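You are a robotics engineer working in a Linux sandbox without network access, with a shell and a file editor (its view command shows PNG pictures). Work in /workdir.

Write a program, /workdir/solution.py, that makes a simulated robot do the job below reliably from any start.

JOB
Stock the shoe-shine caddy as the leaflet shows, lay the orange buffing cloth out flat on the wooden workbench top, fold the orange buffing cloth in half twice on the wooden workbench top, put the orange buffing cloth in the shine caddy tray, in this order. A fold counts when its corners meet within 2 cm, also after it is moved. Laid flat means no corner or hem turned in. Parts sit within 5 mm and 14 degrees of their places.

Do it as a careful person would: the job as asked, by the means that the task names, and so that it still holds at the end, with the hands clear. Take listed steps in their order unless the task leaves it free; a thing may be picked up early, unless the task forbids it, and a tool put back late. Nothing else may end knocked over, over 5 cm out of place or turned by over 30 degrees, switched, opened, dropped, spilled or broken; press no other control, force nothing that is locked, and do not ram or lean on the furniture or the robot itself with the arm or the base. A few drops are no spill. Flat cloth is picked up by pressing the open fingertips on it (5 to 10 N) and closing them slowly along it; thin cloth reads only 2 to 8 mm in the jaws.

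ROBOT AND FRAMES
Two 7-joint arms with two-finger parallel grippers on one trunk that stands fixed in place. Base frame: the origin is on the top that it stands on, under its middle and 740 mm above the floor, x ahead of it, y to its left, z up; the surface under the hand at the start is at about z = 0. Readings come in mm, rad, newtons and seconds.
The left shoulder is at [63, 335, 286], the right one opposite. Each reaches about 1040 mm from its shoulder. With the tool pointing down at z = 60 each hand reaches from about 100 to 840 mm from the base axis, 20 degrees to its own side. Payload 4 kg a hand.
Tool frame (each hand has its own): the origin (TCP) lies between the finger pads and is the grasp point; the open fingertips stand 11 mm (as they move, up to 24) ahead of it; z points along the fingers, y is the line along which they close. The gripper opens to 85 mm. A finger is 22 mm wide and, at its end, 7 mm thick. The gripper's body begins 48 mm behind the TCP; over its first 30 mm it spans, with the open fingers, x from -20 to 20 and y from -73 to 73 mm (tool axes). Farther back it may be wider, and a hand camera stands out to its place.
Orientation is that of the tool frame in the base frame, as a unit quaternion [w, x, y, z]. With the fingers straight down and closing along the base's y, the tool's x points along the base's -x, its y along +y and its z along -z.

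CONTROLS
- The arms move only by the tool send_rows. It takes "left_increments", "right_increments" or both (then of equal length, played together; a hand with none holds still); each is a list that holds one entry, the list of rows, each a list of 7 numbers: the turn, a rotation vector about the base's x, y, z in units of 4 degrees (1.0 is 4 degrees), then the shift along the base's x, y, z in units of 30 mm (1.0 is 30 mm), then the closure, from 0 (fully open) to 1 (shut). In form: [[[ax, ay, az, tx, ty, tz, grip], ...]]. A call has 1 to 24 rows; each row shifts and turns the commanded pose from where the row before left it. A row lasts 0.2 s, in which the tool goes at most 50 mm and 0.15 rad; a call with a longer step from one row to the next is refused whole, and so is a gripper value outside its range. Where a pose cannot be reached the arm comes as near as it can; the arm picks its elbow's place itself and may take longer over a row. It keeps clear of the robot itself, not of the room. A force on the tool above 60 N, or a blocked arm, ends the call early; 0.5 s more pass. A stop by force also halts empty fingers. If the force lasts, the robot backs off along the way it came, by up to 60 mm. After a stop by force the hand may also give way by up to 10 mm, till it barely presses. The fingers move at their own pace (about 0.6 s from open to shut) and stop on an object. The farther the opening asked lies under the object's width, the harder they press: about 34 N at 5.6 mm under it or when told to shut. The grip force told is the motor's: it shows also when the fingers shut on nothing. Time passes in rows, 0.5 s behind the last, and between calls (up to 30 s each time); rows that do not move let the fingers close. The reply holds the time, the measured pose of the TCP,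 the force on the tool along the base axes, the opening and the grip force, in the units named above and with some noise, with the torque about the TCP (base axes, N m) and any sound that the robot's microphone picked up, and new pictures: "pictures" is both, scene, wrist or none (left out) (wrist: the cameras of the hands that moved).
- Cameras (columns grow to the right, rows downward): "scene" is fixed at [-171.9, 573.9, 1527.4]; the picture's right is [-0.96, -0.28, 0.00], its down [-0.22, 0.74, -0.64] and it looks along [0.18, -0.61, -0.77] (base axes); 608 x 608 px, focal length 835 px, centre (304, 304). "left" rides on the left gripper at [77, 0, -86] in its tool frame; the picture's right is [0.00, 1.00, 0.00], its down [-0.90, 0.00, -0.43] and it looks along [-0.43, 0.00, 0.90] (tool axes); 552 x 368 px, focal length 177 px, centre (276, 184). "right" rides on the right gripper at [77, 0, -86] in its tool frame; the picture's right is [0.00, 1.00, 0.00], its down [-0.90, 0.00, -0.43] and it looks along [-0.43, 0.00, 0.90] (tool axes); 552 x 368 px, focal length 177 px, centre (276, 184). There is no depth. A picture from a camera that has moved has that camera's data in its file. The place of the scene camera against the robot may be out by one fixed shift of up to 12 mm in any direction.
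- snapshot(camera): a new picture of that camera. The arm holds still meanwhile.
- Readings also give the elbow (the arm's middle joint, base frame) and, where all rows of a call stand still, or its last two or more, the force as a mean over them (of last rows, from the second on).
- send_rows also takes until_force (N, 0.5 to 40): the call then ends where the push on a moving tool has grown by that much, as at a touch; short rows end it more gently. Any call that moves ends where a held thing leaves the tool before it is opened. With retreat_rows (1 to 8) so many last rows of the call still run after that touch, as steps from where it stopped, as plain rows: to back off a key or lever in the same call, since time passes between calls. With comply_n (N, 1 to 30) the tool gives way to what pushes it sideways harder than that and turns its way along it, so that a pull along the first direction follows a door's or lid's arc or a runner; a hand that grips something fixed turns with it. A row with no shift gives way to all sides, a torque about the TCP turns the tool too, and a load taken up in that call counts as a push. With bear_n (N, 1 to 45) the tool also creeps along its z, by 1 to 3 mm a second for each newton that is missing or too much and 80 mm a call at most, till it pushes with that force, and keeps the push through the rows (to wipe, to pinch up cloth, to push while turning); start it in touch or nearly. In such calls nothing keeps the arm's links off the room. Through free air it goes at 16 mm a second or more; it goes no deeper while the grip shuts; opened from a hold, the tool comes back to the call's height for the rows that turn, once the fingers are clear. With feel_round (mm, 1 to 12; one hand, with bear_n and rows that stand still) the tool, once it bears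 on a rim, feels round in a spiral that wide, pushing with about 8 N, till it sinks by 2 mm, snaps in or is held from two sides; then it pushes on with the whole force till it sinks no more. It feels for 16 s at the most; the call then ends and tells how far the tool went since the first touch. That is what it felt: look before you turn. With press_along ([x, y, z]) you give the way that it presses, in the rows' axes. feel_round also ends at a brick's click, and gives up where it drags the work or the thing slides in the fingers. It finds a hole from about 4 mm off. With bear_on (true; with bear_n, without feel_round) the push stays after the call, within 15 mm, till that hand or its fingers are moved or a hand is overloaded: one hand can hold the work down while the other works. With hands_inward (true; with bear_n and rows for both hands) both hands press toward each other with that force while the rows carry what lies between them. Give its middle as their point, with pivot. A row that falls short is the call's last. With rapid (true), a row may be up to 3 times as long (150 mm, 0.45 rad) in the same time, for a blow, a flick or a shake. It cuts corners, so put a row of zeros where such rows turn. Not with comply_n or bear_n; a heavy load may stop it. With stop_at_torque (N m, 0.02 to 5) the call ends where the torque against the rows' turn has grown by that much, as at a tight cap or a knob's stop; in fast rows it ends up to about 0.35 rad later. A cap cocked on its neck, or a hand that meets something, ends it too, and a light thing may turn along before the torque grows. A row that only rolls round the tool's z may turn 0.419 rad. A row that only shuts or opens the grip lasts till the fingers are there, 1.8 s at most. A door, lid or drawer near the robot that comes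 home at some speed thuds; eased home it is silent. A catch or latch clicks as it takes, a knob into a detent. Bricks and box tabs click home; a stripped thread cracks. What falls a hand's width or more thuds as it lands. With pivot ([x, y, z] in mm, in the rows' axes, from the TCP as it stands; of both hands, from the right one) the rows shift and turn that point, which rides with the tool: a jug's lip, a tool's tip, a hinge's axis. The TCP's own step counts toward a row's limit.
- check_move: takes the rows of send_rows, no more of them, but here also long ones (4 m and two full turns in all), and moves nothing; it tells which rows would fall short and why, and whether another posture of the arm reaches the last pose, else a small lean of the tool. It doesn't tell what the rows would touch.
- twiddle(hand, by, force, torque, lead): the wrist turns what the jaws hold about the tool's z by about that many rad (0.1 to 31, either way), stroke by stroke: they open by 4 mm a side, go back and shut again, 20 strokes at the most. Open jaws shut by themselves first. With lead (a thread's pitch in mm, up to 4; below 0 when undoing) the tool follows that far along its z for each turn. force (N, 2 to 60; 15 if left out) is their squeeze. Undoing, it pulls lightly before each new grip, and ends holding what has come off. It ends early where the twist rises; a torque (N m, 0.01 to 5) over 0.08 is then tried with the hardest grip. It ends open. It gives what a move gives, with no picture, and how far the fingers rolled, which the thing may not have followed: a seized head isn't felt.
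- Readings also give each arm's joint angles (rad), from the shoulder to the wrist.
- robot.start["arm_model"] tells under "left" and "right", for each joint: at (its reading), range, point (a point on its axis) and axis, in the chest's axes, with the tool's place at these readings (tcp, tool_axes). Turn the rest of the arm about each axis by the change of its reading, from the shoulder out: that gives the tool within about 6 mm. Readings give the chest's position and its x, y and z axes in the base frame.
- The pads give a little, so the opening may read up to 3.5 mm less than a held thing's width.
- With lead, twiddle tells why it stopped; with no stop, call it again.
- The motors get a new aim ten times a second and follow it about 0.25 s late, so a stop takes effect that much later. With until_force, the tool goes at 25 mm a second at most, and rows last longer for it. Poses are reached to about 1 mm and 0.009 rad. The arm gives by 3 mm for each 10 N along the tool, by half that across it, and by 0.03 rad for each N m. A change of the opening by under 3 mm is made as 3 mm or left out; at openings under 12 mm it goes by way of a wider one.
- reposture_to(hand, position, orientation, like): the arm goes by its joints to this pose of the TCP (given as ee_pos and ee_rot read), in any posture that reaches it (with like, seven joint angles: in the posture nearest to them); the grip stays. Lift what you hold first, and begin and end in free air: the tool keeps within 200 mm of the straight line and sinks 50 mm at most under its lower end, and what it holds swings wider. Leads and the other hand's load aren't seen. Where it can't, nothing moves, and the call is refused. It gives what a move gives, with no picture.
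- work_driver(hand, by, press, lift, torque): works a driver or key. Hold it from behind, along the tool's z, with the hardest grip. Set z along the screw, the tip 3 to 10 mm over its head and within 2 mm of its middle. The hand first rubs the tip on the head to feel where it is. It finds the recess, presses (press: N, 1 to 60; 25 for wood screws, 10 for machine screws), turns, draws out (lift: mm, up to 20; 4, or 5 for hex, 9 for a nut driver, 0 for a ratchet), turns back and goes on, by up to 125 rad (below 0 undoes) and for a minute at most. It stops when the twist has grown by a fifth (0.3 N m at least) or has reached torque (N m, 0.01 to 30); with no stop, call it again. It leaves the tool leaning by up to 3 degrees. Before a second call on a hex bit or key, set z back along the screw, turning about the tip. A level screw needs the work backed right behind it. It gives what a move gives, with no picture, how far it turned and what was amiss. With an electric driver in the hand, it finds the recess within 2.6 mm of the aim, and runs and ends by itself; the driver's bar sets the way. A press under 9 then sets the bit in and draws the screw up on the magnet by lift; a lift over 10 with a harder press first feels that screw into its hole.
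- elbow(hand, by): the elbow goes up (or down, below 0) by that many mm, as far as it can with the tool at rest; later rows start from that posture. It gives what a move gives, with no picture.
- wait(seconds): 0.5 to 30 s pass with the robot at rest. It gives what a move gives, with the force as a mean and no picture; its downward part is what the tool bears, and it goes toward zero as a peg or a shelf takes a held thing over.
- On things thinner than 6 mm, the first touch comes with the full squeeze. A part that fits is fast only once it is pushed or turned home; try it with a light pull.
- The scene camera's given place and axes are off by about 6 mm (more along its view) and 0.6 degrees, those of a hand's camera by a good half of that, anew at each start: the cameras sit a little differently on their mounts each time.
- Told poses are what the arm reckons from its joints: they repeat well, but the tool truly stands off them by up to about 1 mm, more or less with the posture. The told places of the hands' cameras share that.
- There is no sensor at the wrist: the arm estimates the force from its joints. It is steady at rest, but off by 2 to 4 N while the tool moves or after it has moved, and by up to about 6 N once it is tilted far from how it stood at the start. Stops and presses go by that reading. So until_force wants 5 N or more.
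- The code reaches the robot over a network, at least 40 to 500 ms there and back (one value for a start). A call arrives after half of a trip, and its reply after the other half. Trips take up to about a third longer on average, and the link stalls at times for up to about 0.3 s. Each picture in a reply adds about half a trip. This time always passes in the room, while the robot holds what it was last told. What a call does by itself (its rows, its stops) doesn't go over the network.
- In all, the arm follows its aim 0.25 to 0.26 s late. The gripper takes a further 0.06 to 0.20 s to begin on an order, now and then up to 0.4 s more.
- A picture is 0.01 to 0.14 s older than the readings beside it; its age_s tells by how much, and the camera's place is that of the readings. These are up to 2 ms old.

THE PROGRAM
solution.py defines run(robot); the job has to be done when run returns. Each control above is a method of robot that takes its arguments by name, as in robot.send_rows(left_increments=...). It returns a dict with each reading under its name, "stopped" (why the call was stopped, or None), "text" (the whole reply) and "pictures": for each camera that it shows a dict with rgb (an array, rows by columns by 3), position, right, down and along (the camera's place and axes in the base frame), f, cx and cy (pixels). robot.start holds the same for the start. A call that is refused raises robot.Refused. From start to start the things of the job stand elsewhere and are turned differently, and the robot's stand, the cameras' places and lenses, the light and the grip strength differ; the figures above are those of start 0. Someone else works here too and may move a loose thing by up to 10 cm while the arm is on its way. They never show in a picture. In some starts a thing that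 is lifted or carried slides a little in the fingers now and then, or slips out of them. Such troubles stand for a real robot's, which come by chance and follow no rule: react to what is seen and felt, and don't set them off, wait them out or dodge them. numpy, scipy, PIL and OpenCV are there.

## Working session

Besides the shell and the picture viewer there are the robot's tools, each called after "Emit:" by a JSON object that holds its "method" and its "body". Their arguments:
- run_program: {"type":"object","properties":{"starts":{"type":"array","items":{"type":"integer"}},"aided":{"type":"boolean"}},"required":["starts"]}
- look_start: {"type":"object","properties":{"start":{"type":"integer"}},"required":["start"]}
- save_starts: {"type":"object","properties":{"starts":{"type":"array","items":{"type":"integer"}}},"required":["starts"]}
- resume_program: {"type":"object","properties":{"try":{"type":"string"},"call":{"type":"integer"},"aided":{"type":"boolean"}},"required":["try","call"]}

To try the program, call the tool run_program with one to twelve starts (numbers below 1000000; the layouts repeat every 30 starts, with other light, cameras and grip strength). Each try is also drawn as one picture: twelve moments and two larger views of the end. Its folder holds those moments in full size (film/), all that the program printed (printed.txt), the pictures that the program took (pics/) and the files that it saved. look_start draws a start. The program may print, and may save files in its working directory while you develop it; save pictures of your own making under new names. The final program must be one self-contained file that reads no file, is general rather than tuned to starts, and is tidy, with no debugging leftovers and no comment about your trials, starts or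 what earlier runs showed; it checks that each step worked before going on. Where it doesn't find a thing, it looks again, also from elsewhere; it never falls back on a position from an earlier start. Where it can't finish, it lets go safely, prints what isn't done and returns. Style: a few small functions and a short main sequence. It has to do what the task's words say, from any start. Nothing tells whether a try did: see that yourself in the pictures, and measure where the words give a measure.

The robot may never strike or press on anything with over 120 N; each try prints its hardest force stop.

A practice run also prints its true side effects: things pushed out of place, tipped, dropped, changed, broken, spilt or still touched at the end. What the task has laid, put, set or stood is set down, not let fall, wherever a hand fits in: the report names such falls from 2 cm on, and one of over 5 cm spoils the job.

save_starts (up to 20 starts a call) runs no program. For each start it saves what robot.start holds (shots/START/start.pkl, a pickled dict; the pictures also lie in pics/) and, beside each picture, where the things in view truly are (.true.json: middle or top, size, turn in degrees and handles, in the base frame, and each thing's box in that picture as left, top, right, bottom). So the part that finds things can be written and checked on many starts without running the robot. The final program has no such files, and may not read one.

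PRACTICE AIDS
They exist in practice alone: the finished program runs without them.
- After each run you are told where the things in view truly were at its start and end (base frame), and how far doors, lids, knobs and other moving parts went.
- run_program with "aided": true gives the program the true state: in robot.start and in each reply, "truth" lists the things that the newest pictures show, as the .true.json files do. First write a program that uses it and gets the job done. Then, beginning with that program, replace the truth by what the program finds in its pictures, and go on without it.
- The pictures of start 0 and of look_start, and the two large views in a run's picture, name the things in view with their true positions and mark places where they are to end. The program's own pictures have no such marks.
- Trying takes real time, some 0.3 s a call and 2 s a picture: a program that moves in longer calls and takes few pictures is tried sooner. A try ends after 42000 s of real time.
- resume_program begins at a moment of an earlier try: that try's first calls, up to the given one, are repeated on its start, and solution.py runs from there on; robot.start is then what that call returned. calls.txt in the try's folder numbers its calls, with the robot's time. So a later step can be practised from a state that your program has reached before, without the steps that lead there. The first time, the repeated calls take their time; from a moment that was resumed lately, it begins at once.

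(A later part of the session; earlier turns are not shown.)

```bash
cd /workdir/dev; cat p0_head.py p1_view.py p2_arm.py
```

```text
"""Stocks the shoe-shine caddy, then lays the buffing cloth flat, folds it twice and puts it in the tray.

Lengths are in mm and angles in rad, in the robot's base frame unless a name says otherwise.
"""
from contextlib import suppress
from itertools import combinations, permutations, product, takewhile

import cv2
import numpy as np
from scipy import ndimage
from scipy.spatial.transform import Rotation

UP = np.array([0.0, 0.0, 1.0])
EDGE_STRENGTH = 0.5
OPEN = 85.0
UPPER_ARM, FOREARM, HAND = 421.0, 314.0, 310.0


# ---------------------------------------------------------------- geometry and pictures

def unit(v):
    v = np.asarray(v, float)
    return v / np.maximum(np.linalg.norm(v, axis=-1, keepdims=True), 1e-9)


def dot(a, b):
    return (a * b).sum(-1)


def arccos(value):
    return np.arccos(np.clip(value, -1, 1))


def wrapped(angle):
    return (angle + np.pi) % (2 * np.pi) - np.pi


def times(lengths, vectors):
    return np.asarray(lengths, float)[..., None] * vectors


def turn(rotvec):
    shape = np.shape(rotvec)
    return Rotation.from_rotvec(np.reshape(rotvec, (-1, 3))).as_matrix().reshape(shape + (3,))


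def between(a, b):
    """The turn from axes a to axes b, as a rotation vector."""
    return Rotation.from_matrix(b @ a.T).as_rotvec()


def heading(angle):
    return np.stack([np.cos(angle), np.sin(angle), np.zeros(np.shape(angle))], -1)


def bearing(v):
    return np.arctan2(v[..., 1], v[..., 0])


def at_height(point, z):
    return np.array([point[0], point[1], z], float)


class Frame:
    """A place on the bench: an origin and a turn about the vertical."""

    def __init__(self, x, y, yaw):
        self.origin, self.yaw, self.axes = np.array([x, y, 0.0]), yaw, turn(UP * yaw)

    def world(self, local):
        return np.asarray(local, float) @ self.axes.T + self.origin

    def local(self, world):
        return (np.asarray(world, float) - self.origin) @ self.axes


class View:
    """A hand camera's picture. The mount is the camera's shift and turn against its told place."""

    def __init__(self, picture, pos, rot, gap, mount):
        self.picture, self.pos, self.rot, self.gap, self.f = picture, pos, rot, gap, picture['f']
        self.middle = np.array([picture['cx'], picture['cy']]) - 0.5
        self.remount(mount)
        self.tones, self.edges = tones(picture['rgb']), edge_image(picture['rgb'])
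        self.lines = cv2.GaussianBlur(cv2.morphologyEx(self.edges[..., 1], cv2.MORPH_TOPHAT, np.ones((7, 7))), (0, 0), 0.5)
        self.free = np.zeros(self.tones.shape[:2], np.float32)
        self.free[3:int(self.project(pos + rot @ [23, 0, -48])[1]), 3:-3] = 1
        finger = [(x * half, gap / 2 + y, z) for half, ys, z in ((12, (-1, 9), tip_ahead(gap) + 1), (14, (-1, 18), tip_ahead(gap) - 36),
                                                                 (20, (0, 34), -40), (20, (-15, 40), -50)) for x in (-1, 1) for y in ys]
        for side, piece in product((-1, 1), (finger[:12], finger[8:])):
            corners = self.project(pos + np.multiply(piece, [1, side, 1]) @ rot.T)
            cv2.fillConvexPoly(self.free, cv2.convexHull(corners.round().astype(np.int32)), 0)

    def remount(self, mount):
        told = np.array([self.picture[name] for name in ('right', 'down', 'along')], float)
        self.axes, self.eye = turn(mount[3:]) @ told, self.picture['position'] + mount[:3] @ told

    def project(self, points):
        d = (np.asarray(points, float) - self.eye) @ self.axes.T
        return self.middle + self.f * d[..., :2] / np.maximum(d[..., 2:], 1.0)

    def at(self, image, points):
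        return sample(image, self.project(points))

    def sees(self, points):
        return self.at(self.free, points) > 0.9

    def drawn(self, edges, shown=True):
        """The pixels of edge points and of their neighbours along the edge, and which of them can be seen."""
        return self.project(np.stack([edges[:, 0], edges[:, 0] + edges[:, 1]], 1)), self.sees(edges[:, 0]) & shown


def sample(image, pixels):
    """The image's values at the pixels (any array of column, row pairs); zero outside it."""
    flat = np.asarray(pixels, np.float32).reshape(-1, 2)
    padded = np.resize(flat, (len(flat) // 1024 + 1, 1024, 2))
    values = cv2.remap(image, padded, None, cv2.INTER_LINEAR)
    return values.reshape(-1, *image.shape[2:])[:len(flat)].reshape(pixels.shape[:-1] + image.shape[2:])


def line(a, b, count):
    """Points along a straight edge, each with its direction."""
    a, b = np.array(a, float), np.array(b, float)
    share = (np.arange(count)[:, None] + 0.5) / count
    return np.stack([a + share * (b - a), np.tile(unit(b - a), (count, 1))], 1)


def circle(centre, radius, count):
    """Points round a level circle, each with its direction."""
    angle = np.arange(count) * 2 * np.pi / count
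    out = np.stack([np.cos(angle), np.sin(angle), 0 * angle], 1)
    return np.stack([centre + radius * out, np.cross(UP, out)], 1)


def placed(edges, axes, origin):
    moved = edges @ axes.T
    moved[:, 0] += origin
    return moved


def nearest_edges(image, pixels, normals, reach):
    """How far along each normal the clearest edge lies (in a grey image: the clearest line), and how strong it is."""
    steps = np.arange(-reach - 1, reach + 1.01, 0.5)
    along = normals[:, ::-1] * [1, -1]
    lines = pixels[:, None] + steps[:, None] * normals[:, None]
    profile = sum(sample(image, lines + side * along[:, None]) for side in (-1, 0, 1)) / 3
    slope = profile[:, 1:-1] if image.ndim == 2 else np.linalg.norm(profile[:, 2:] - profile[:, :-2], axis=-1)
    peak = (slope[:, 1:-1] >= slope[:, :-2]) & (slope[:, 1:-1] >= slope[:, 2:])
    merit = slope[:, 1:-1] * peak * np.exp(-0.7 * (steps[2:-2] / reach) ** 2)
    rows, best = np.arange(len(pixels)), merit.argmax(1) + 1
    before, top, after = slope[rows, best - 1], slope[rows, best], slope[rows, best + 1]
    shift = np.clip(0.25 * (before - after) / np.minimum(before - 2 * top + after, -1e-6), -0.5, 0.5)
    return steps[best + 1] + shift, top * (merit.max(1) > 0)


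def fit_edges(outline, guess, spread, images, reaches):
    """Moves a model till its outline lies on the edges in the images.

    outline(x) gives the model as drawn in each image. Returns x and the share of the outline that is borne out.
    """
    guess, spread = np.array(guess, float), np.array(spread, float)
    x = guess.copy()
    for reach in reaches:
        drawn = outline(x)
        normals = [unit(ends[:, 1] - ends[:, 0])[:, ::-1] * [1, -1] for ends, _ in drawn]
        found = [nearest_edges(image, ends[:, 0], normal, reach)
                 for image, (ends, _), normal in zip(images, drawn, normals)]
        offset, strength = np.concatenate(found, axis=1)
        seen, normals = np.concatenate([seen for _, seen in drawn]), np.concatenate(normals)

        def across(state):
            return (np.concatenate([ends[:, 0] for ends, _ in outline(state)]) * normals).sum(1)

        now = across(x)
        slopes = np.stack([(across(x + 0.01 * step) - now) / 0.01 for step in np.diag(spread)], 1)
        trust, step = seen * np.clip(strength / EDGE_STRENGTH, 0, 1) ** 2, np.zeros(len(x))
        for _ in range(5):
            weight = trust / (1 + ((offset - slopes @ step) / (0.25 * reach)) ** 2)
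            step = np.linalg.solve(slopes.T @ (slopes * weight[:, None]) + 4 * np.eye(len(x)),
                                   slopes.T @ (weight * offset) - 4 * (x - guess) / spread)
        x = x + step * spread
    agreed = trust * np.exp(-(offset - slopes @ step) ** 2)
    return x, agreed.sum() / max(seen.sum(), 1)


def edge_image(rgb):
    """A smoothed picture in which edges in the shade count nearly as much as those in the light."""
    return cv2.GaussianBlur(np.sqrt(rgb.astype(np.float32) + 10), (0, 0), 0.6)



def tones(rgb):
    """How red, how yellow, how light and how rosy each pixel is."""
    red, green, blue = cv2.split(np.log(cv2.GaussianBlur(rgb.astype(np.float32), (0, 0), 0.6) + 6))
    return np.dstack([red - green, green - blue, red, red - 1.6 * green + 0.6 * blue])


# ---------------------------------------------------------------- arms

HOVER = 310.0
RESTS = {'left': (60, 15, 430, 0.6), 'right': (290, -480, 390, 2.5)}
LEANS = np.r_[[0 * UP], 0.22 * heading(np.arange(6) * np.pi / 3), 0.46 * heading((np.arange(8) + 0.5) * np.pi / 4)]


class Unfinished(Exception):
    """A step of the job could not be done."""


def require(done, otherwise):
    if not done:
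        raise Unfinished(otherwise)


def pointing(yaw, pitch=0.0):
    """Tool axes with the fingers down and the camera behind them as seen along yaw.

    A pitch above zero swings the fingers away from the camera's side.
    """
    return turn(times(yaw, UP)) @ turn(times(pitch, [0, -1, 0])) @ np.diag([-1.0, 1.0, -1.0])


def tip_ahead(gap):
    """How far the fingertips stand ahead of the TCP."""
    return 24 - 13 * (gap / OPEN) ** 2.4


def hand_balls(gap):
    """Balls (x, y, z, radius in the tool frame) that fill the hand."""
    finger = [(x, 3.5, z, 3.7) for x in (-7.5, 7.5) for z in (-3.7, -15)]
    finger += [(0, 7, -33, 12), (0, 13, -50, 15), (0, 11, -73, 20)]
    fingers = [(x, side * (gap / 2 + y), tip_ahead(gap) + z, r) for x, y, z, r in finger for side in (-1, 1)]
    fingers += [(0, side * y, z, 9) for y, z in ((55 + 0.08 * gap, -63 - 0.28 * gap), (41 + 0.28 * gap, -45 - 0.22 * gap)) for side in (-1, 1)]
    body = [(0, 0, -88, 40), (0, 0, -130, 43), (0, 0, -190, 48), (0, 0, -250, 48), (0, 0, -HAND, 56), (50, 0, -105, 18),
            (86, 0, -102, 26), (52, 26, -165, 27), (52, -26, -165, 27), (-48, 0, -118, 20)]
    return np.array(fingers + body, float)


class Hand:
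    """One arm, with its latest readings. Methods that take a pose also take arrays of poses."""

    def __init__(self, robot, side):
        self.robot, self.side, self.model, self.walls = robot, side, robot.start['arm_model'][side], [SLAB]
        self.shoulder = robot.start['chest position'] + at_height(self.model['point'][0], 0)
        self.mount, self.rest = np.zeros(6), (np.array(RESTS[side][:3], float), pointing(RESTS[side][3]))
        self.read(robot.start)
        self.opening = OPEN

    def read(self, reply):
        self.pos = np.array(reply[self.side + '_ee_pos'], float)
        self.rot = Rotation.from_quat(np.roll(reply[self.side + '_ee_rot'], -1)).as_matrix()
        self.gap, self.force = reply[self.side + '_finger_gap'], np.array(reply[self.side + '_contact_force'], float)
        self.joints, self.time = reply[self.side + '_joint angles'], reply['time_s']

    def raise_elbow(self):
        """Brings an elbow that has strayed to the side back to the top."""
        if abs(self.joints[2]) > 0.22:
            with suppress(self.robot.Refused):
                self.read(self.robot.elbow(hand=self.side, by=60))

    def look(self):
        return View(self.robot.snapshot(camera=self.side)['pictures'][self.side], self.pos, self.rot, self.gap, self.mount)

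    def posture(self, pos, rot):
        """The elbow, the joint angles and the room left to the arm's limits, with the elbow at its highest."""
        out = pos - HAND * rot[..., 2] - self.shoulder
        span, azimuth = np.linalg.norm(out, axis=-1), bearing(out)
        shoulder = arccos(out[..., 2] / span) - arccos((UPPER_ARM ** 2 + span ** 2 - FOREARM ** 2) / (2 * UPPER_ARM * span))
        upper = times(np.sin(shoulder), heading(azimuth)) + times(np.cos(shoulder), UP)
        fore, across = unit(out - UPPER_ARM * upper), heading(azimuth + np.pi / 2)
        hinge = np.cross(fore, rot[..., 2])
        swivel = np.arctan2(dot(hinge, np.cross(across, fore)), dot(hinge, across))
        bend, twist = arccos(dot(fore, rot[..., 2])), np.arctan2(dot(hinge, rot[..., 0]), -dot(hinge, rot[..., 1]))
        inward, sideways = bend * np.cos(swivel), bend * np.sin(swivel)
        sideways = np.sign(sideways) * np.maximum(abs(sideways) - 0.3, 0)  # the elbow takes up a small sideways bend
        flip = np.where(-inward > abs(sideways), -1, 1)
        roll = np.arctan2(flip * sideways, flip * inward)
        twist = wrapped(twist + swivel - roll)
        angles = np.min([2.04 - bend, 3.05 - abs(twist), shoulder + 0.45], axis=0)
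        joints = [azimuth, shoulder, 0 * span, arccos(dot(upper, fore)), roll, flip * bend, twist]
        return self.shoulder + UPPER_ARM * upper, np.stack(joints, -1), np.min([span - 243, 730 - span, 150 * angles], axis=0)

    def elbows(self, path):
        """Where the elbow drifts while the tool follows a path, the joints turning as little as they can."""
        joints, model, elbows = np.array(self.joints, float), self.model, []
        for goal, aim in path + path[-1:]:
            origin, rot, points, axes = self.robot.start['chest position'], np.eye(3), [], []
            for axis, point, angle in zip(model['axis'], model['point'], joints - model['at']):
                points, axes = points + [origin + rot @ point], axes + [rot @ axis]
                rot = turn(angle * axes[-1]) @ rot
                origin = points[-1] - rot @ point
            pos, rot = origin + rot @ model['tcp'], rot @ np.transpose(model['tool_axes'])
            slopes = np.c_[np.cross(axes, pos - points), np.multiply(axes, 300)]
            joints += slopes @ np.linalg.solve(slopes.T @ slopes + 100 * np.eye(6), np.r_[goal - pos, 300 * between(rot, aim)])
            joints = np.clip(joints, *np.transpose(model['range']))
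            elbows.append(points[3])
        return np.array(elbows)

    def balls(self, pos, rot, gap):
        """The centres and the radii of balls that fill the hand and the arm."""
        hand, elbow, wrist = hand_balls(gap), self.posture(pos, rot)[0], pos - HAND * rot[..., 2]
        arm = [wrist + k / 4 * (elbow - wrist) for k in (1, 2, 3, 4)] + [elbow + k / 5 * (self.shoulder - elbow) for k in (1, 2, 3)]
        centres = hand[:, :3] @ np.swapaxes(rot, -1, -2) + pos[..., None, :]
        return np.concatenate([centres, np.stack(arm, -2)], -2), np.r_[hand[:, 3], 56, 56, 56, 70, 56, 56, 56]

    def room(self, pos, rot, gap, solids):
        """The least room that a pose leaves, to the arm's limits or to the solids."""
        return np.minimum(self.posture(pos, rot)[2], clearance(*self.balls(pos, rot, gap), solids))

    def eased(self, point, rot, solids, ahead=0.0, gap=OPEN):
        """The pose that puts the place so far ahead of the TCP on the point, leant to gain room; and that room."""
        rots = turn(LEANS) @ rot[..., None, :, :]
        room = self.room(point[..., None, :] - ahead * rots[..., 2], rots, gap, solids)
        best = (np.minimum(room, 25) - 20 * np.linalg.norm(LEANS, axis=1)).argmax(-1)[..., None]
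        rot = np.take_along_axis(rots, best[..., None, None], -3)[..., 0, :, :]
        return point - ahead * rot[..., 2], rot, np.take_along_axis(room, best, -1)[..., 0]

    def at_rest(self):
        return Solid(self.rest[0] + 180 * UP, [85, 0, 205])

    def way(self, start, goal, shares):
        """Poses on the straight way; the turn about the vertical goes the way round that the wrist can follow."""
        ends = []
        for pos, rot in (start, goal):
            lean = unit(np.cross(-UP, rot[:, 2])) * arccos(-rot[2, 2])
            about = np.pi + self.posture(pos, rot)[1][[0, 6]].sum()
            ends.append(np.r_[pos, lean, about + wrapped(bearing(-turn(-lean) @ rot[:, 0]) - about)])
        states = ends[0] + np.outer(shares, ends[1] - ends[0])
        return list(zip(states[:, :3], turn(states[:, 3:6]) @ pointing(states[:, 6])))


def rows_for(paths, openings):
    return {hand.side + '_increments': [[
        [*np.degrees(between(a[1], b[1])) / 4, *(b[0] - a[0]) / 30, float(np.clip(1 - opening / OPEN, 0, 1))]
        for a, b, opening in zip([(hand.pos, hand.rot)] + path, path, openings[hand])]] for hand, path in paths.items()}


def send(paths, openings, **options):
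    """Plays one pose and one opening a row. Returns False if the hands did not get to the end."""
    hands = list(paths)
    for first in range(0, len(paths[hands[0]]), 24):
        part, opening = ({hand: rows[hand][first:first + 24] for hand in hands} for rows in (paths, openings))
        reply = hands[0].robot.send_rows(**rows_for(part, opening), **options)
        for hand in hands:
            hand.read(reply)
            hand.opening = opening[hand][-1]
        if reply['stopped'] or any(np.linalg.norm(hand.pos - part[hand][-1][0]) > 12
                                   or np.linalg.norm(between(hand.rot, part[hand][-1][1])) > 0.09 for hand in hands):
            return False
    return True


def paths_through(goals, step, angle):
    paths = {hand: [(hand.pos, hand.rot)] for hand in goals[0]}
    for goal in goals:
        rows = 1
        for hand, path in paths.items():
            fine = hand.way(path[-1], goal[hand], np.linspace(0, 1, 11))
            rows = max(rows, np.linalg.norm(fine[-1][0] - fine[0][0]) / step,
                       10 * max(np.linalg.norm(between(a[1], b[1])) for a, b in zip(fine, fine[1:])) / angle)
        for hand, path in paths.items():
            path += hand.way(path[-1], goal[hand], np.linspace(0, 1, int(np.ceil(rows)) + 1)[1:])
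    return {hand: path[1:] for hand, path in paths.items()}


def move(*goals, step=42, angle=0.125, **options):
    """Takes the hands through the goals, each a dict of hand to pose. Returns whether they got there."""
    paths = paths_through(goals, step, angle)
    return send(paths, {hand: [hand.opening] * len(path) for hand, path in paths.items()}, **options)


def can_move(*goals):
    """Whether the arms can follow the goals, with their elbows clear of the walls."""
    for hand, path in paths_through(goals, 20, 0.07).items():
        room = clearance(hand.elbows(path)[:, None], 80, hand.walls)
        if room.min() < min(room[0] - 3, 0):
            return False
    paths = paths_through(goals, 1000, 1.5)
    robot = next(iter(paths)).robot
    try:
        reply = robot.check_move(**rows_for(paths, {hand: [hand.opening] * len(path) for hand, path in paths.items()}))
    except robot.Refused:
        return False
    return 'would fall short' not in reply['text']


def grip(hands, opening, rows=1, **options):
    """Brings the fingers to an opening."""
    return send({hand: [(hand.pos, hand.rot)] * rows for hand in hands},
                {hand: np.linspace(hand.opening, opening, rows + 1)[1:] for hand in hands}, **options)


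def shift(hands, by, **options):
    return move({hand: (hand.pos + by, hand.rot) for hand in hands}, **options)


def rise(hands, solids):
    low = [hand for hand in hands if hand.pos[2] < HOVER - 10]
    return not low or move({hand: hand.eased(at_height(hand.pos, HOVER), hand.rot, solids, gap=hand.opening)[:2] for hand in low})


def swing(hand, pos, rot):
    """Goes to a pose high over the bench and takes up the posture with the elbow at its highest."""
    like = hand.posture(pos, rot)[1] * np.where(np.arange(7) % 2, 1, hand.model['axis'][0][2])
    try:
        hand.read(hand.robot.reposture_to(hand=hand.side, position=pos.tolist(), like=like.tolist(),
                                          orientation=np.roll(Rotation.from_matrix(rot).as_quat(), 1).tolist()))
    except hand.robot.Refused:
        return can_move({hand: (pos, rot)}) and move({hand: (pos, rot)})
    return np.linalg.norm(hand.pos - pos) < 6


def stand_by(hand):
    """Takes a hand out of the way, to its own side."""
    return np.linalg.norm(hand.pos - hand.rest[0]) < 20 or swing(hand, *hand.rest)


def take_places(hands, poses):
    """Swings the hands to their poses or out of the way; if they cannot pass each other, by way of their rests."""
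    def go(hand):
        return swing(hand, *poses[hand]) if hand in poses else stand_by(hand)

    order = sorted(hands[::-1], key=lambda hand: hand in poses)
    if all(map(go, order)):
        return True
    for hand in hands + hands:
        stand_by(hand)
    return all(map(go, order))


def poses_along(hand, poses):
    """The places and the axes of the tool at short steps along a way."""
    steps = [step for a, b in zip(poses, poses[1:]) for step in hand.way(a, b, np.linspace(0, 1, 13))]
    return tuple(np.array(values) for values in zip(*steps))


def travel(hand, pose, solids, high=False):
    """Takes a hand to a pose, over whatever stands between. By the high way the arm also takes up its best posture."""
    for up in () if high else (0, 60, 130):
        way = [(at_height(pos, max(hand.pos[2], pose[0][2]) + up), rot) for pos, rot in ((hand.pos, hand.rot), pose)]
        goals = [{hand: step} for step in way + [pose]]
        if hand.room(*poses_along(hand, way), hand.opening, solids).min() > 12 and can_move(*goals):
            return move(*goals)
    over = [hand.eased(at_height(pos, max(pos[2], HOVER)), rot, solids)[:2] for pos, rot in ((hand.pos, hand.rot), pose)]
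    return move({hand: over[0]}) and swing(hand, *over[1]) and move({hand: pose})


def look_from(hand, point, yaw, solids, high=False):
    """Takes a picture from the point, or from as much higher as it takes to have room."""
    hand.opening = OPEN
    for up in (0, 40, 80, 140, 220):
        pos, rot, room = hand.eased(point + UP * up, pointing(yaw), solids)
        if room > 4 and travel(hand, (pos, rot), solids, high):
            break
    return hand.look()


class Solid:
    """A box, or a cylinder about its own z whose half sizes are (radius, 0, half its length)."""

    def __init__(self, centre, half, axes=np.eye(3)):
        self.centre, self.half, self.axes = np.array(centre, float), np.array(half, float), axes

    def distance(self, points):
        x, y, z = np.abs(np.tensordot(self.axes, points - self.centre, (0, -1)))
        x, y = (np.hypot(x, y), 0 * y - 1e3) if self.half[1] == 0 else (x, y)
        x, y, z = x - self.half[0], y - self.half[1], z - self.half[2]
        outside = np.sqrt(np.maximum(x, 0) ** 2 + np.maximum(y, 0) ** 2 + np.maximum(z, 0) ** 2)
        return outside + np.minimum(np.maximum(np.maximum(x, y), z), 0)


def clearance(centres, radii, solids):
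    return np.min([(solid.distance(centres) - radii).min(-1) for solid in solids], axis=0)


def apart(a, b):
    """The room between two arms, each given by its balls."""
    (centres_a, radii_a), (centres_b, radii_b) = ((centres[..., radii > 10, :], radii[radii > 10]) for centres, radii in (a, b))
    distance = np.linalg.norm(centres_a[..., None, :] - centres_b[..., None, :, :], axis=-1)
    return (distance - radii_a[:, None] - radii_b).min((-1, -2))


def robot_solids(hands):
    """The mast between the arms, and the arms' pedestals."""
    mast = [Solid([0, 0, 48], [50, 0, 48]), Solid([-18, 0, 106], [88, 30, 16]),
            Solid([-106, 0, 500], [20, 0, 410], turn([0, -0.265, 0]))]
    return mast + [Solid(at_height(hand.shoulder, 170), [48, 0, 170]) for hand in hands]
```

```bash
cd /workdir/dev; cat x_spy.py x_note.py x_all.py; cat seq2.py; cat t_all.py; cat ed.py
```

```text
# ---- dev only: truth bookkeeping, logging
import pickle, sys
LOG = open('log.txt', 'w', buffering=1); CALLS = open('moves.txt', 'w', buffering=1); SPY = []; DATA = []; LIMIT = [2800]
def log(*a): print(*a, file=LOG); print('#', *a, file=CALLS)
def r0(x): return np.round(np.asarray(x, float)).astype(int).tolist()
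def r1(x): return np.round(np.asarray(x, float), 1).tolist()
class Spy:
    def __init__(s, robot):
        s.r = robot; s.start = robot.start; s.Refused = robot.Refused; s.T = {}; s.t = 0; s.n = 0; s.note(robot.start); SPY.append(s)
    def note(s, rep):
        for t in rep.get('truth') or []: s.T[t['name']] = t
        s.t = rep.get('time_s', s.t); s.last = rep
        for l in rep['text'].split('\n'):
            if l and not l.startswith(('time_s', 'left_', 'right_', 'chest', 'taken', 'left joints', 'right joints', 'stops so far', 'hardest press')) and 'changed by as much' not in l and 'every row' not in l:
                log('  !', s.t, l.replace('out of reach, approached as far as the arm can', 'short')[:170])
        return rep
    def __getattr__(s, name):
        def call(**k):
            try: rep = s.note(getattr(s.r, name)(**k))
            except s.Refused as e: log('  ! refused', name, str(e)[:150]); raise
            if s.t > LIMIT[0]: raise RuntimeError('dev time limit')
            s.n += 1; f = sys._getframe(1); who = []
            while f and len(who) < 2:
                if f.f_code.co_name not in ('send', 'move', 'grip', 'shift', '<listcomp>', '<genexpr>'): who.append(f.f_code.co_name)
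                f = f.f_back
            hs = [h for h in ('left', 'right') if (h + '_increments' in k or k.get('hand') == h) and h + '_ee_pos' in rep]
            print(s.n, s.t, '<'.join(who), name[:4], {a: b for a, b in k.items() if np.isscalar(b) and a != 'hand'} or '', 'STOP' if rep.get('stopped') else '',
                  *[f"{h[0]}{r1(rep[h + '_ee_pos'])} F{r0(rep[h + '_contact_force'])} g{rep[h + '_finger_gap']} q{r1(rep[h + '_joint angles'])}" for h in hs], file=CALLS)
            return rep
        return call
TRUE = dict(zip([k.name for k in KINDS], ('black polish tin', 'tan polish tin', 'leather cream bottle', 'polish dauber')))
def part_error(p):
    if p is None: return None
    t = SPY[0].T.get(TRUE[p.kind.name]); c = p.at(p.kind.length / 2); tilt = round(float(np.degrees(arccos(p.axis[2]))))
    return (p.kind.name[:3], r1(c - t['centre']), tilt, t['tilt']) if t else (p.kind.name[:3], r0(c), tilt)
def note_stock(tag, *a):
    spy = SPY[0]
    if tag in ('parts', 'close', 'near', 'held'):
        log(tag, round(spy.t), *[part_error(p) for p in a[0]], r1(np.multiply(a[2:], 100)) or '')
        DATA.append(dict(tag=tag, t=spy.t, parts=[p and (p.kind.name, p.foot, p.axis) for p in a[0]], T=dict(spy.T), views=[(v.picture, v.pos, v.rot, v.gap) for v in a[1]]))
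    elif tag == 'plan': log(' plan', round(spy.t), r0(np.degrees(a[0][:2])), a[0][2], 'take z', r1(a[1][1][:, 2]), 'give z', r1(a[2][1][:, 2]), 'y', r1(a[2][1][:, 1]), 'high', r0(a[3][0][0][2]))
    else: log(' ', tag, round(spy.t), r1(a[0]))

NPIC = [0]; STAGE = ['flat']; CTX = {}
def spread_of(K): return round(max(np.linalg.norm(a - b) for a, b in combinations(K, 2)))
def true_cloth(): c = SPY[0].T['orange buffing cloth']; return c, np.array(c['own_corners'], float)
def keep(v): return (v.picture, v.pos, v.rot, v.gap)
def peek(tag, point, outward, z=55):
    hands, bench = CTX['hands'], CTX['bench']; r = hands[1]; r.opening = OPEN
    pos, rot, room = r.eased(at_height(point - 5 * outward, z), pointing(bearing(-outward), 0.5), bench.solids)
    if room > 5 and travel(r, (pos, rot), bench.solids):
        v = r.look(); DATA.append(dict(tag=tag, t=SPY[0].t, K=true_cloth()[1], views=[keep(v)]))
    rise([r], bench.solids)
def note(tag, x, *more):
    spy = SPY[0]
    if tag in ('parts', 'close', 'near', 'held', 'down', 'felt', 'plan'): return note_stock(tag, x, *more)
    if tag == 'brink': return log(tag, r1(x), r1(more))
    if tag == 'leaflet':
        t = spy.T['caddy leaflet']; f = lambda F: (*r0(F.origin[:2]), r0(np.degrees(wrapped(F.yaw))))
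        return log(tag, round(spy.t), 'seen', f(x), 'expected', f(more[0]), 'true', r0(t['centre'][:2]), t['yaw'])
    if tag == 'caddy':
        t = spy.T['wooden shine caddy']; return log(tag, round(spy.t), r1(x.world(WELLS[[0, 3]]) - more[0].world(WELLS[[0, 3]])), round(more[1], 2), r1(x.origin[:2] - t['centre'][:2]))
    if tag == 'at':
        h = CTX['hands'][1]; v = h.look(); K = true_cloth()[1]; DATA.append(dict(tag='at', stage=x, t=spy.t, K=K, views=[keep(v)]))
        return log('  at', x, r0(more[0].local(h.pos + 24 * h.rot[:, 2])), r0(more[0].local(K)), spread_of(K), h.gap)
    if tag == 'wipe':
        inward, h, n = more; v = h.look() if n else None; c, K = true_cloth(); j = np.linalg.norm(K - x, axis=1).argmin(); q = K[j] - at_height(x, 0)
        DATA.append(dict(tag='wipe%d' % n, t=spy.t, K=K, corner=x, inward=inward, views=[keep(v)] if n else [])); CTX.setdefault('w', []).append(r0([q @ inward, q @ np.cross(UP, inward), q[2]]))
        if n == 2: log('  wipe', h.side[0], j, *CTX.pop('w'), 'gap', h.gap)
        return
    if isinstance(x, Carry):
        hs = list(x.poses); r = CTX['hands'][1]; see = tag != 'open' and (STAGE[0] != 'flat' or tag != 'carry' and CTX.get('share', 0) > 0.55); v = r.look() if see else None; c, K = true_cloth(); tips = np.array([h.pos + tip_ahead(h.gap) * h.rot[:, 2] for h in hs])
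        DATA.append(dict(tag=tag, stage=STAGE[0], t=spy.t, K=K, open=c['lies_open'], tips=tips, gaps=[h.gap for h in hs], lane=[*x.lane.origin[:2], x.lane.yaw], V=dict(V), info=getattr(x, 'info', None), views=[keep(v)] if see else []))
        if tag == 'carry': log(f'  carry t{spy.t:.0f}', ''.join(h.side[0] for h in hs), 'lane', r0(CTX['bench'].caddy.local(x.lane.origin)[:2]), r0(np.degrees(wrapped(x.lane.yaw - CTX['bench'].caddy.yaw))), 'm', round(x.merit), *getattr(x, 'info', {}).values(), 'gaps', [h.gap for h in hs])
        return
    c, K = true_cloth(); NPIC[0] += 1; pic = spy.last['pictures']['right']; r = CTX['hands'][1]; W = View(pic, r.pos, r.rot, r.gap, r.mount)
    DATA.append(dict(tag=tag, t=spy.t, K=K, ring=x.ring, open=c['lies_open'], top=c['top_z'], how=more[0] if tag == 'flat' else tag, V=dict(V), views=[keep(W)]))
    CTX['share'] = x.share; ctr = x.middle; n = 260; k = 1.9 if x.share > 0.35 or tag == 'flat' else 1.1
    I, J = np.meshgrid(np.arange(n), np.arange(n)); X = np.stack([(I - n / 2) * k, (n / 2 - J) * k, I * 0 + 20 * (tag == 'f3')], -1) @ CTX['bench'].caddy.axes.T + ctr
    im = sample(pic['rgb'], W.project(X))[:, :, ::-1].copy()
    for q in (K - ctr) @ CTX['bench'].caddy.axes: cv2.circle(im, (int(round(n / 2 + q[0] / k)), int(round(n / 2 - q[1] / k))), 2, (255, 0, 0), -1)
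    cv2.putText(im, f'{NPIC[0]}{more[0] if tag == "flat" else tag} ' + (f'{c["lies_open"]}' if tag in ('flat', 'f1') else f'{spread_of(K)}'), (4, 252), 0, .7, (255, 255, 255), 2); cv2.imwrite(f'top_{NPIC[0]:02d}{tag}.png', im)
    t = f'{NPIC[0]} {more[0] if tag == "flat" else tag} t{spy.t:.0f} share {x.share:.2f} ' + (f'sides {r0(x.sides)} blunt {r0(x.blunt)} rag {x.ragged.max():.0f} ' if x.share > 0.8 or tag != 'flat' else '') + f'| open {c["lies_open"]} top {c["top_z"]:.0f}'
    if tag == 'flat': log(t, r0(np.linalg.norm(K - np.roll(K, -1, 0), axis=1)), r0(K[:, 2]) if x.share > 0.8 else '')
    else: L = more[0].local(K); log(t, r0(L), 'spread', spread_of(K) if x.share < 0.4 else sorted(round(np.linalg.norm(a - b)) for a, b in combinations(K, 2))[:2])
    vary()
def dump():
    if 'bench' in CTX: b = CTX['bench']; pickle.dump((DATA, CTX['hands'][1].mount, b.wood, [*b.caddy.origin[:2], b.caddy.yaw]), open('data.pkl', 'wb'))

_run, _survey = run, survey
def survey(hands): b = _survey(hands); CTX.update(hands=hands, bench=b, rng=np.random.default_rng(abs(int(b.leaflet.origin @ [10, 70, 0])))); return b
def choose(*a): return a[CTX['rng'].integers(len(a))]
def vary(): pass
def print(*a, file=None): __builtins__['print'](*a, file=file or LOG) if isinstance(__builtins__, dict) else __builtins__.print(*a, file=file or LOG)
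def run(robot):
    import traceback
    try: _run(Spy(robot))
    except Exception as e: log('TIME' if 'dev time' in str(e) else traceback.format_exc()[-700:])
    log('end', SPY[0].t); dump()
_put = put_cloth_away
def put_cloth_away(hands, bench):
    _put(hands, bench); log('DONE', SPY[0].t)
    if SPY[0].t < 1900: _put(hands, bench); log('DONE again', SPY[0].t)
import pickle,glob,sys
for d in sorted(glob.glob(f'/workdir/runs/{sys.argv[1]}_start*')):
    try: D=pickle.load(open(d+'/data.pkl','rb'))[0]
    except Exception: continue
    E=[e for e in D if 'how' in e]
    print(d.split('start')[1],' '.join((f"[{n+1}]" if n%5==4 else '')+f"{e['how']}{round(100*e['open'])}" for n,e in enumerate(E)))
# whole-run smoke test of solution.py with an ideal cloth: python3 t_all.py N [stock]
import sys
s=open('/workdir/solution.py').read()+'''
import time,os,sys
C={'n':0}
def _rect(F,a,b,w): C['K']=F.world([[a,-w,3],[b,-w,3],[b,w,3],[a,w,3]])
_lay,_slide,_take,_stock=lay_down,slide,take_by_faces,stock
def lay_down(c,*a):
    r=_lay(c,*a); C['n']+=1; n=C['n']
    if hasattr(c,'size'): _rect(c.lane,14-c.size[0],14,c.size[1]/2*(0.8 if not C.get('bad') else 1)); C['bad']=1
    else: _rect(c.lane,*((-260,0,80) if n==1 else (-270,17,138) if n==2 else (-298,17,147)))
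    return r
def slide(c):
    R=_slide(c); (h,(p,r)),=c.poses.items(); t=p+16*r[...,2]; C['K']=(C['K']-t[1]*[1,1,0])@R.T+t[-1]*[1,1,0]; return R
def take_by_faces(h,*a): _rect(C['b'].brink,-269,-124,77); return _take(h,*a)
def find_cloth(h,b,g,height=525):
    C['b']=b; look_down(h,b,g,height)
    if 'K' not in C: _rect(Frame(*b.caddy.world([-370,140,0])[:2],b.caddy.yaw+1.5),-150,0,80)
    if abs(g[2]-18)<.01: _rect(Frame(*g[:2],b.caddy.yaw),-75,75,75)
    K=C['K']; return Sheet(np.concatenate([np.linspace(K[k-1],K[k],120,endpoint=False) for k in range(4)]))
def look_for_leaflet(h,b,g): b.furnish(g,b.parts)
def stock(h,b,k):
    if len(sys.argv)>2 and not C.get('st'):
        C['st']=1; os.environ['GAP']='53'
        try: _stock(h,b,k)
        finally: os.environ['GAP']='3'
    b.furnish(b.leaflet,[Part(k,b.caddy.world(k.well),UP) for k in KINDS])
'''
n=sys.argv[1]; open(f'/tmp/sol_t{n}.py','w').write(s)
exec(open('/workdir/dev/mock.py').read().replace('/workdir/solution.py',f'/tmp/sol_t{n}.py').replace('/tmp/mock','/tmp/mock'+n))
if 'class Spy' in s: print('\n'.join(l[:80] for l in open('log.txt').read().split('\n') if not l.startswith(('  wipe','  at','near','close','held',' plan','  down'))))
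import re
class F:
    def __init__(s,p): s.p='/workdir/dev/'+p+'.py';s.s=open(s.p).read()
    def sub(s,name,new,kind='def'):
        m=re.search(r'^%s %s[(:].*?(?=^\n\n|\Z)'%(kind,name),s.s,re.S|re.M);assert m,name
        s.s=s.s[:m.start()]+new.lstrip('\n')+s.s[m.end()+(0 if new else 2):]
    def rep(s,a,b,n=1):
        assert s.s.count(a)==n,(a,s.s.count(a));s.s=s.s.replace(a,b)
    def __enter__(s): return s
    def __exit__(s,t,*a):
        if t is None: open(s.p,'w').write(s.s)
```

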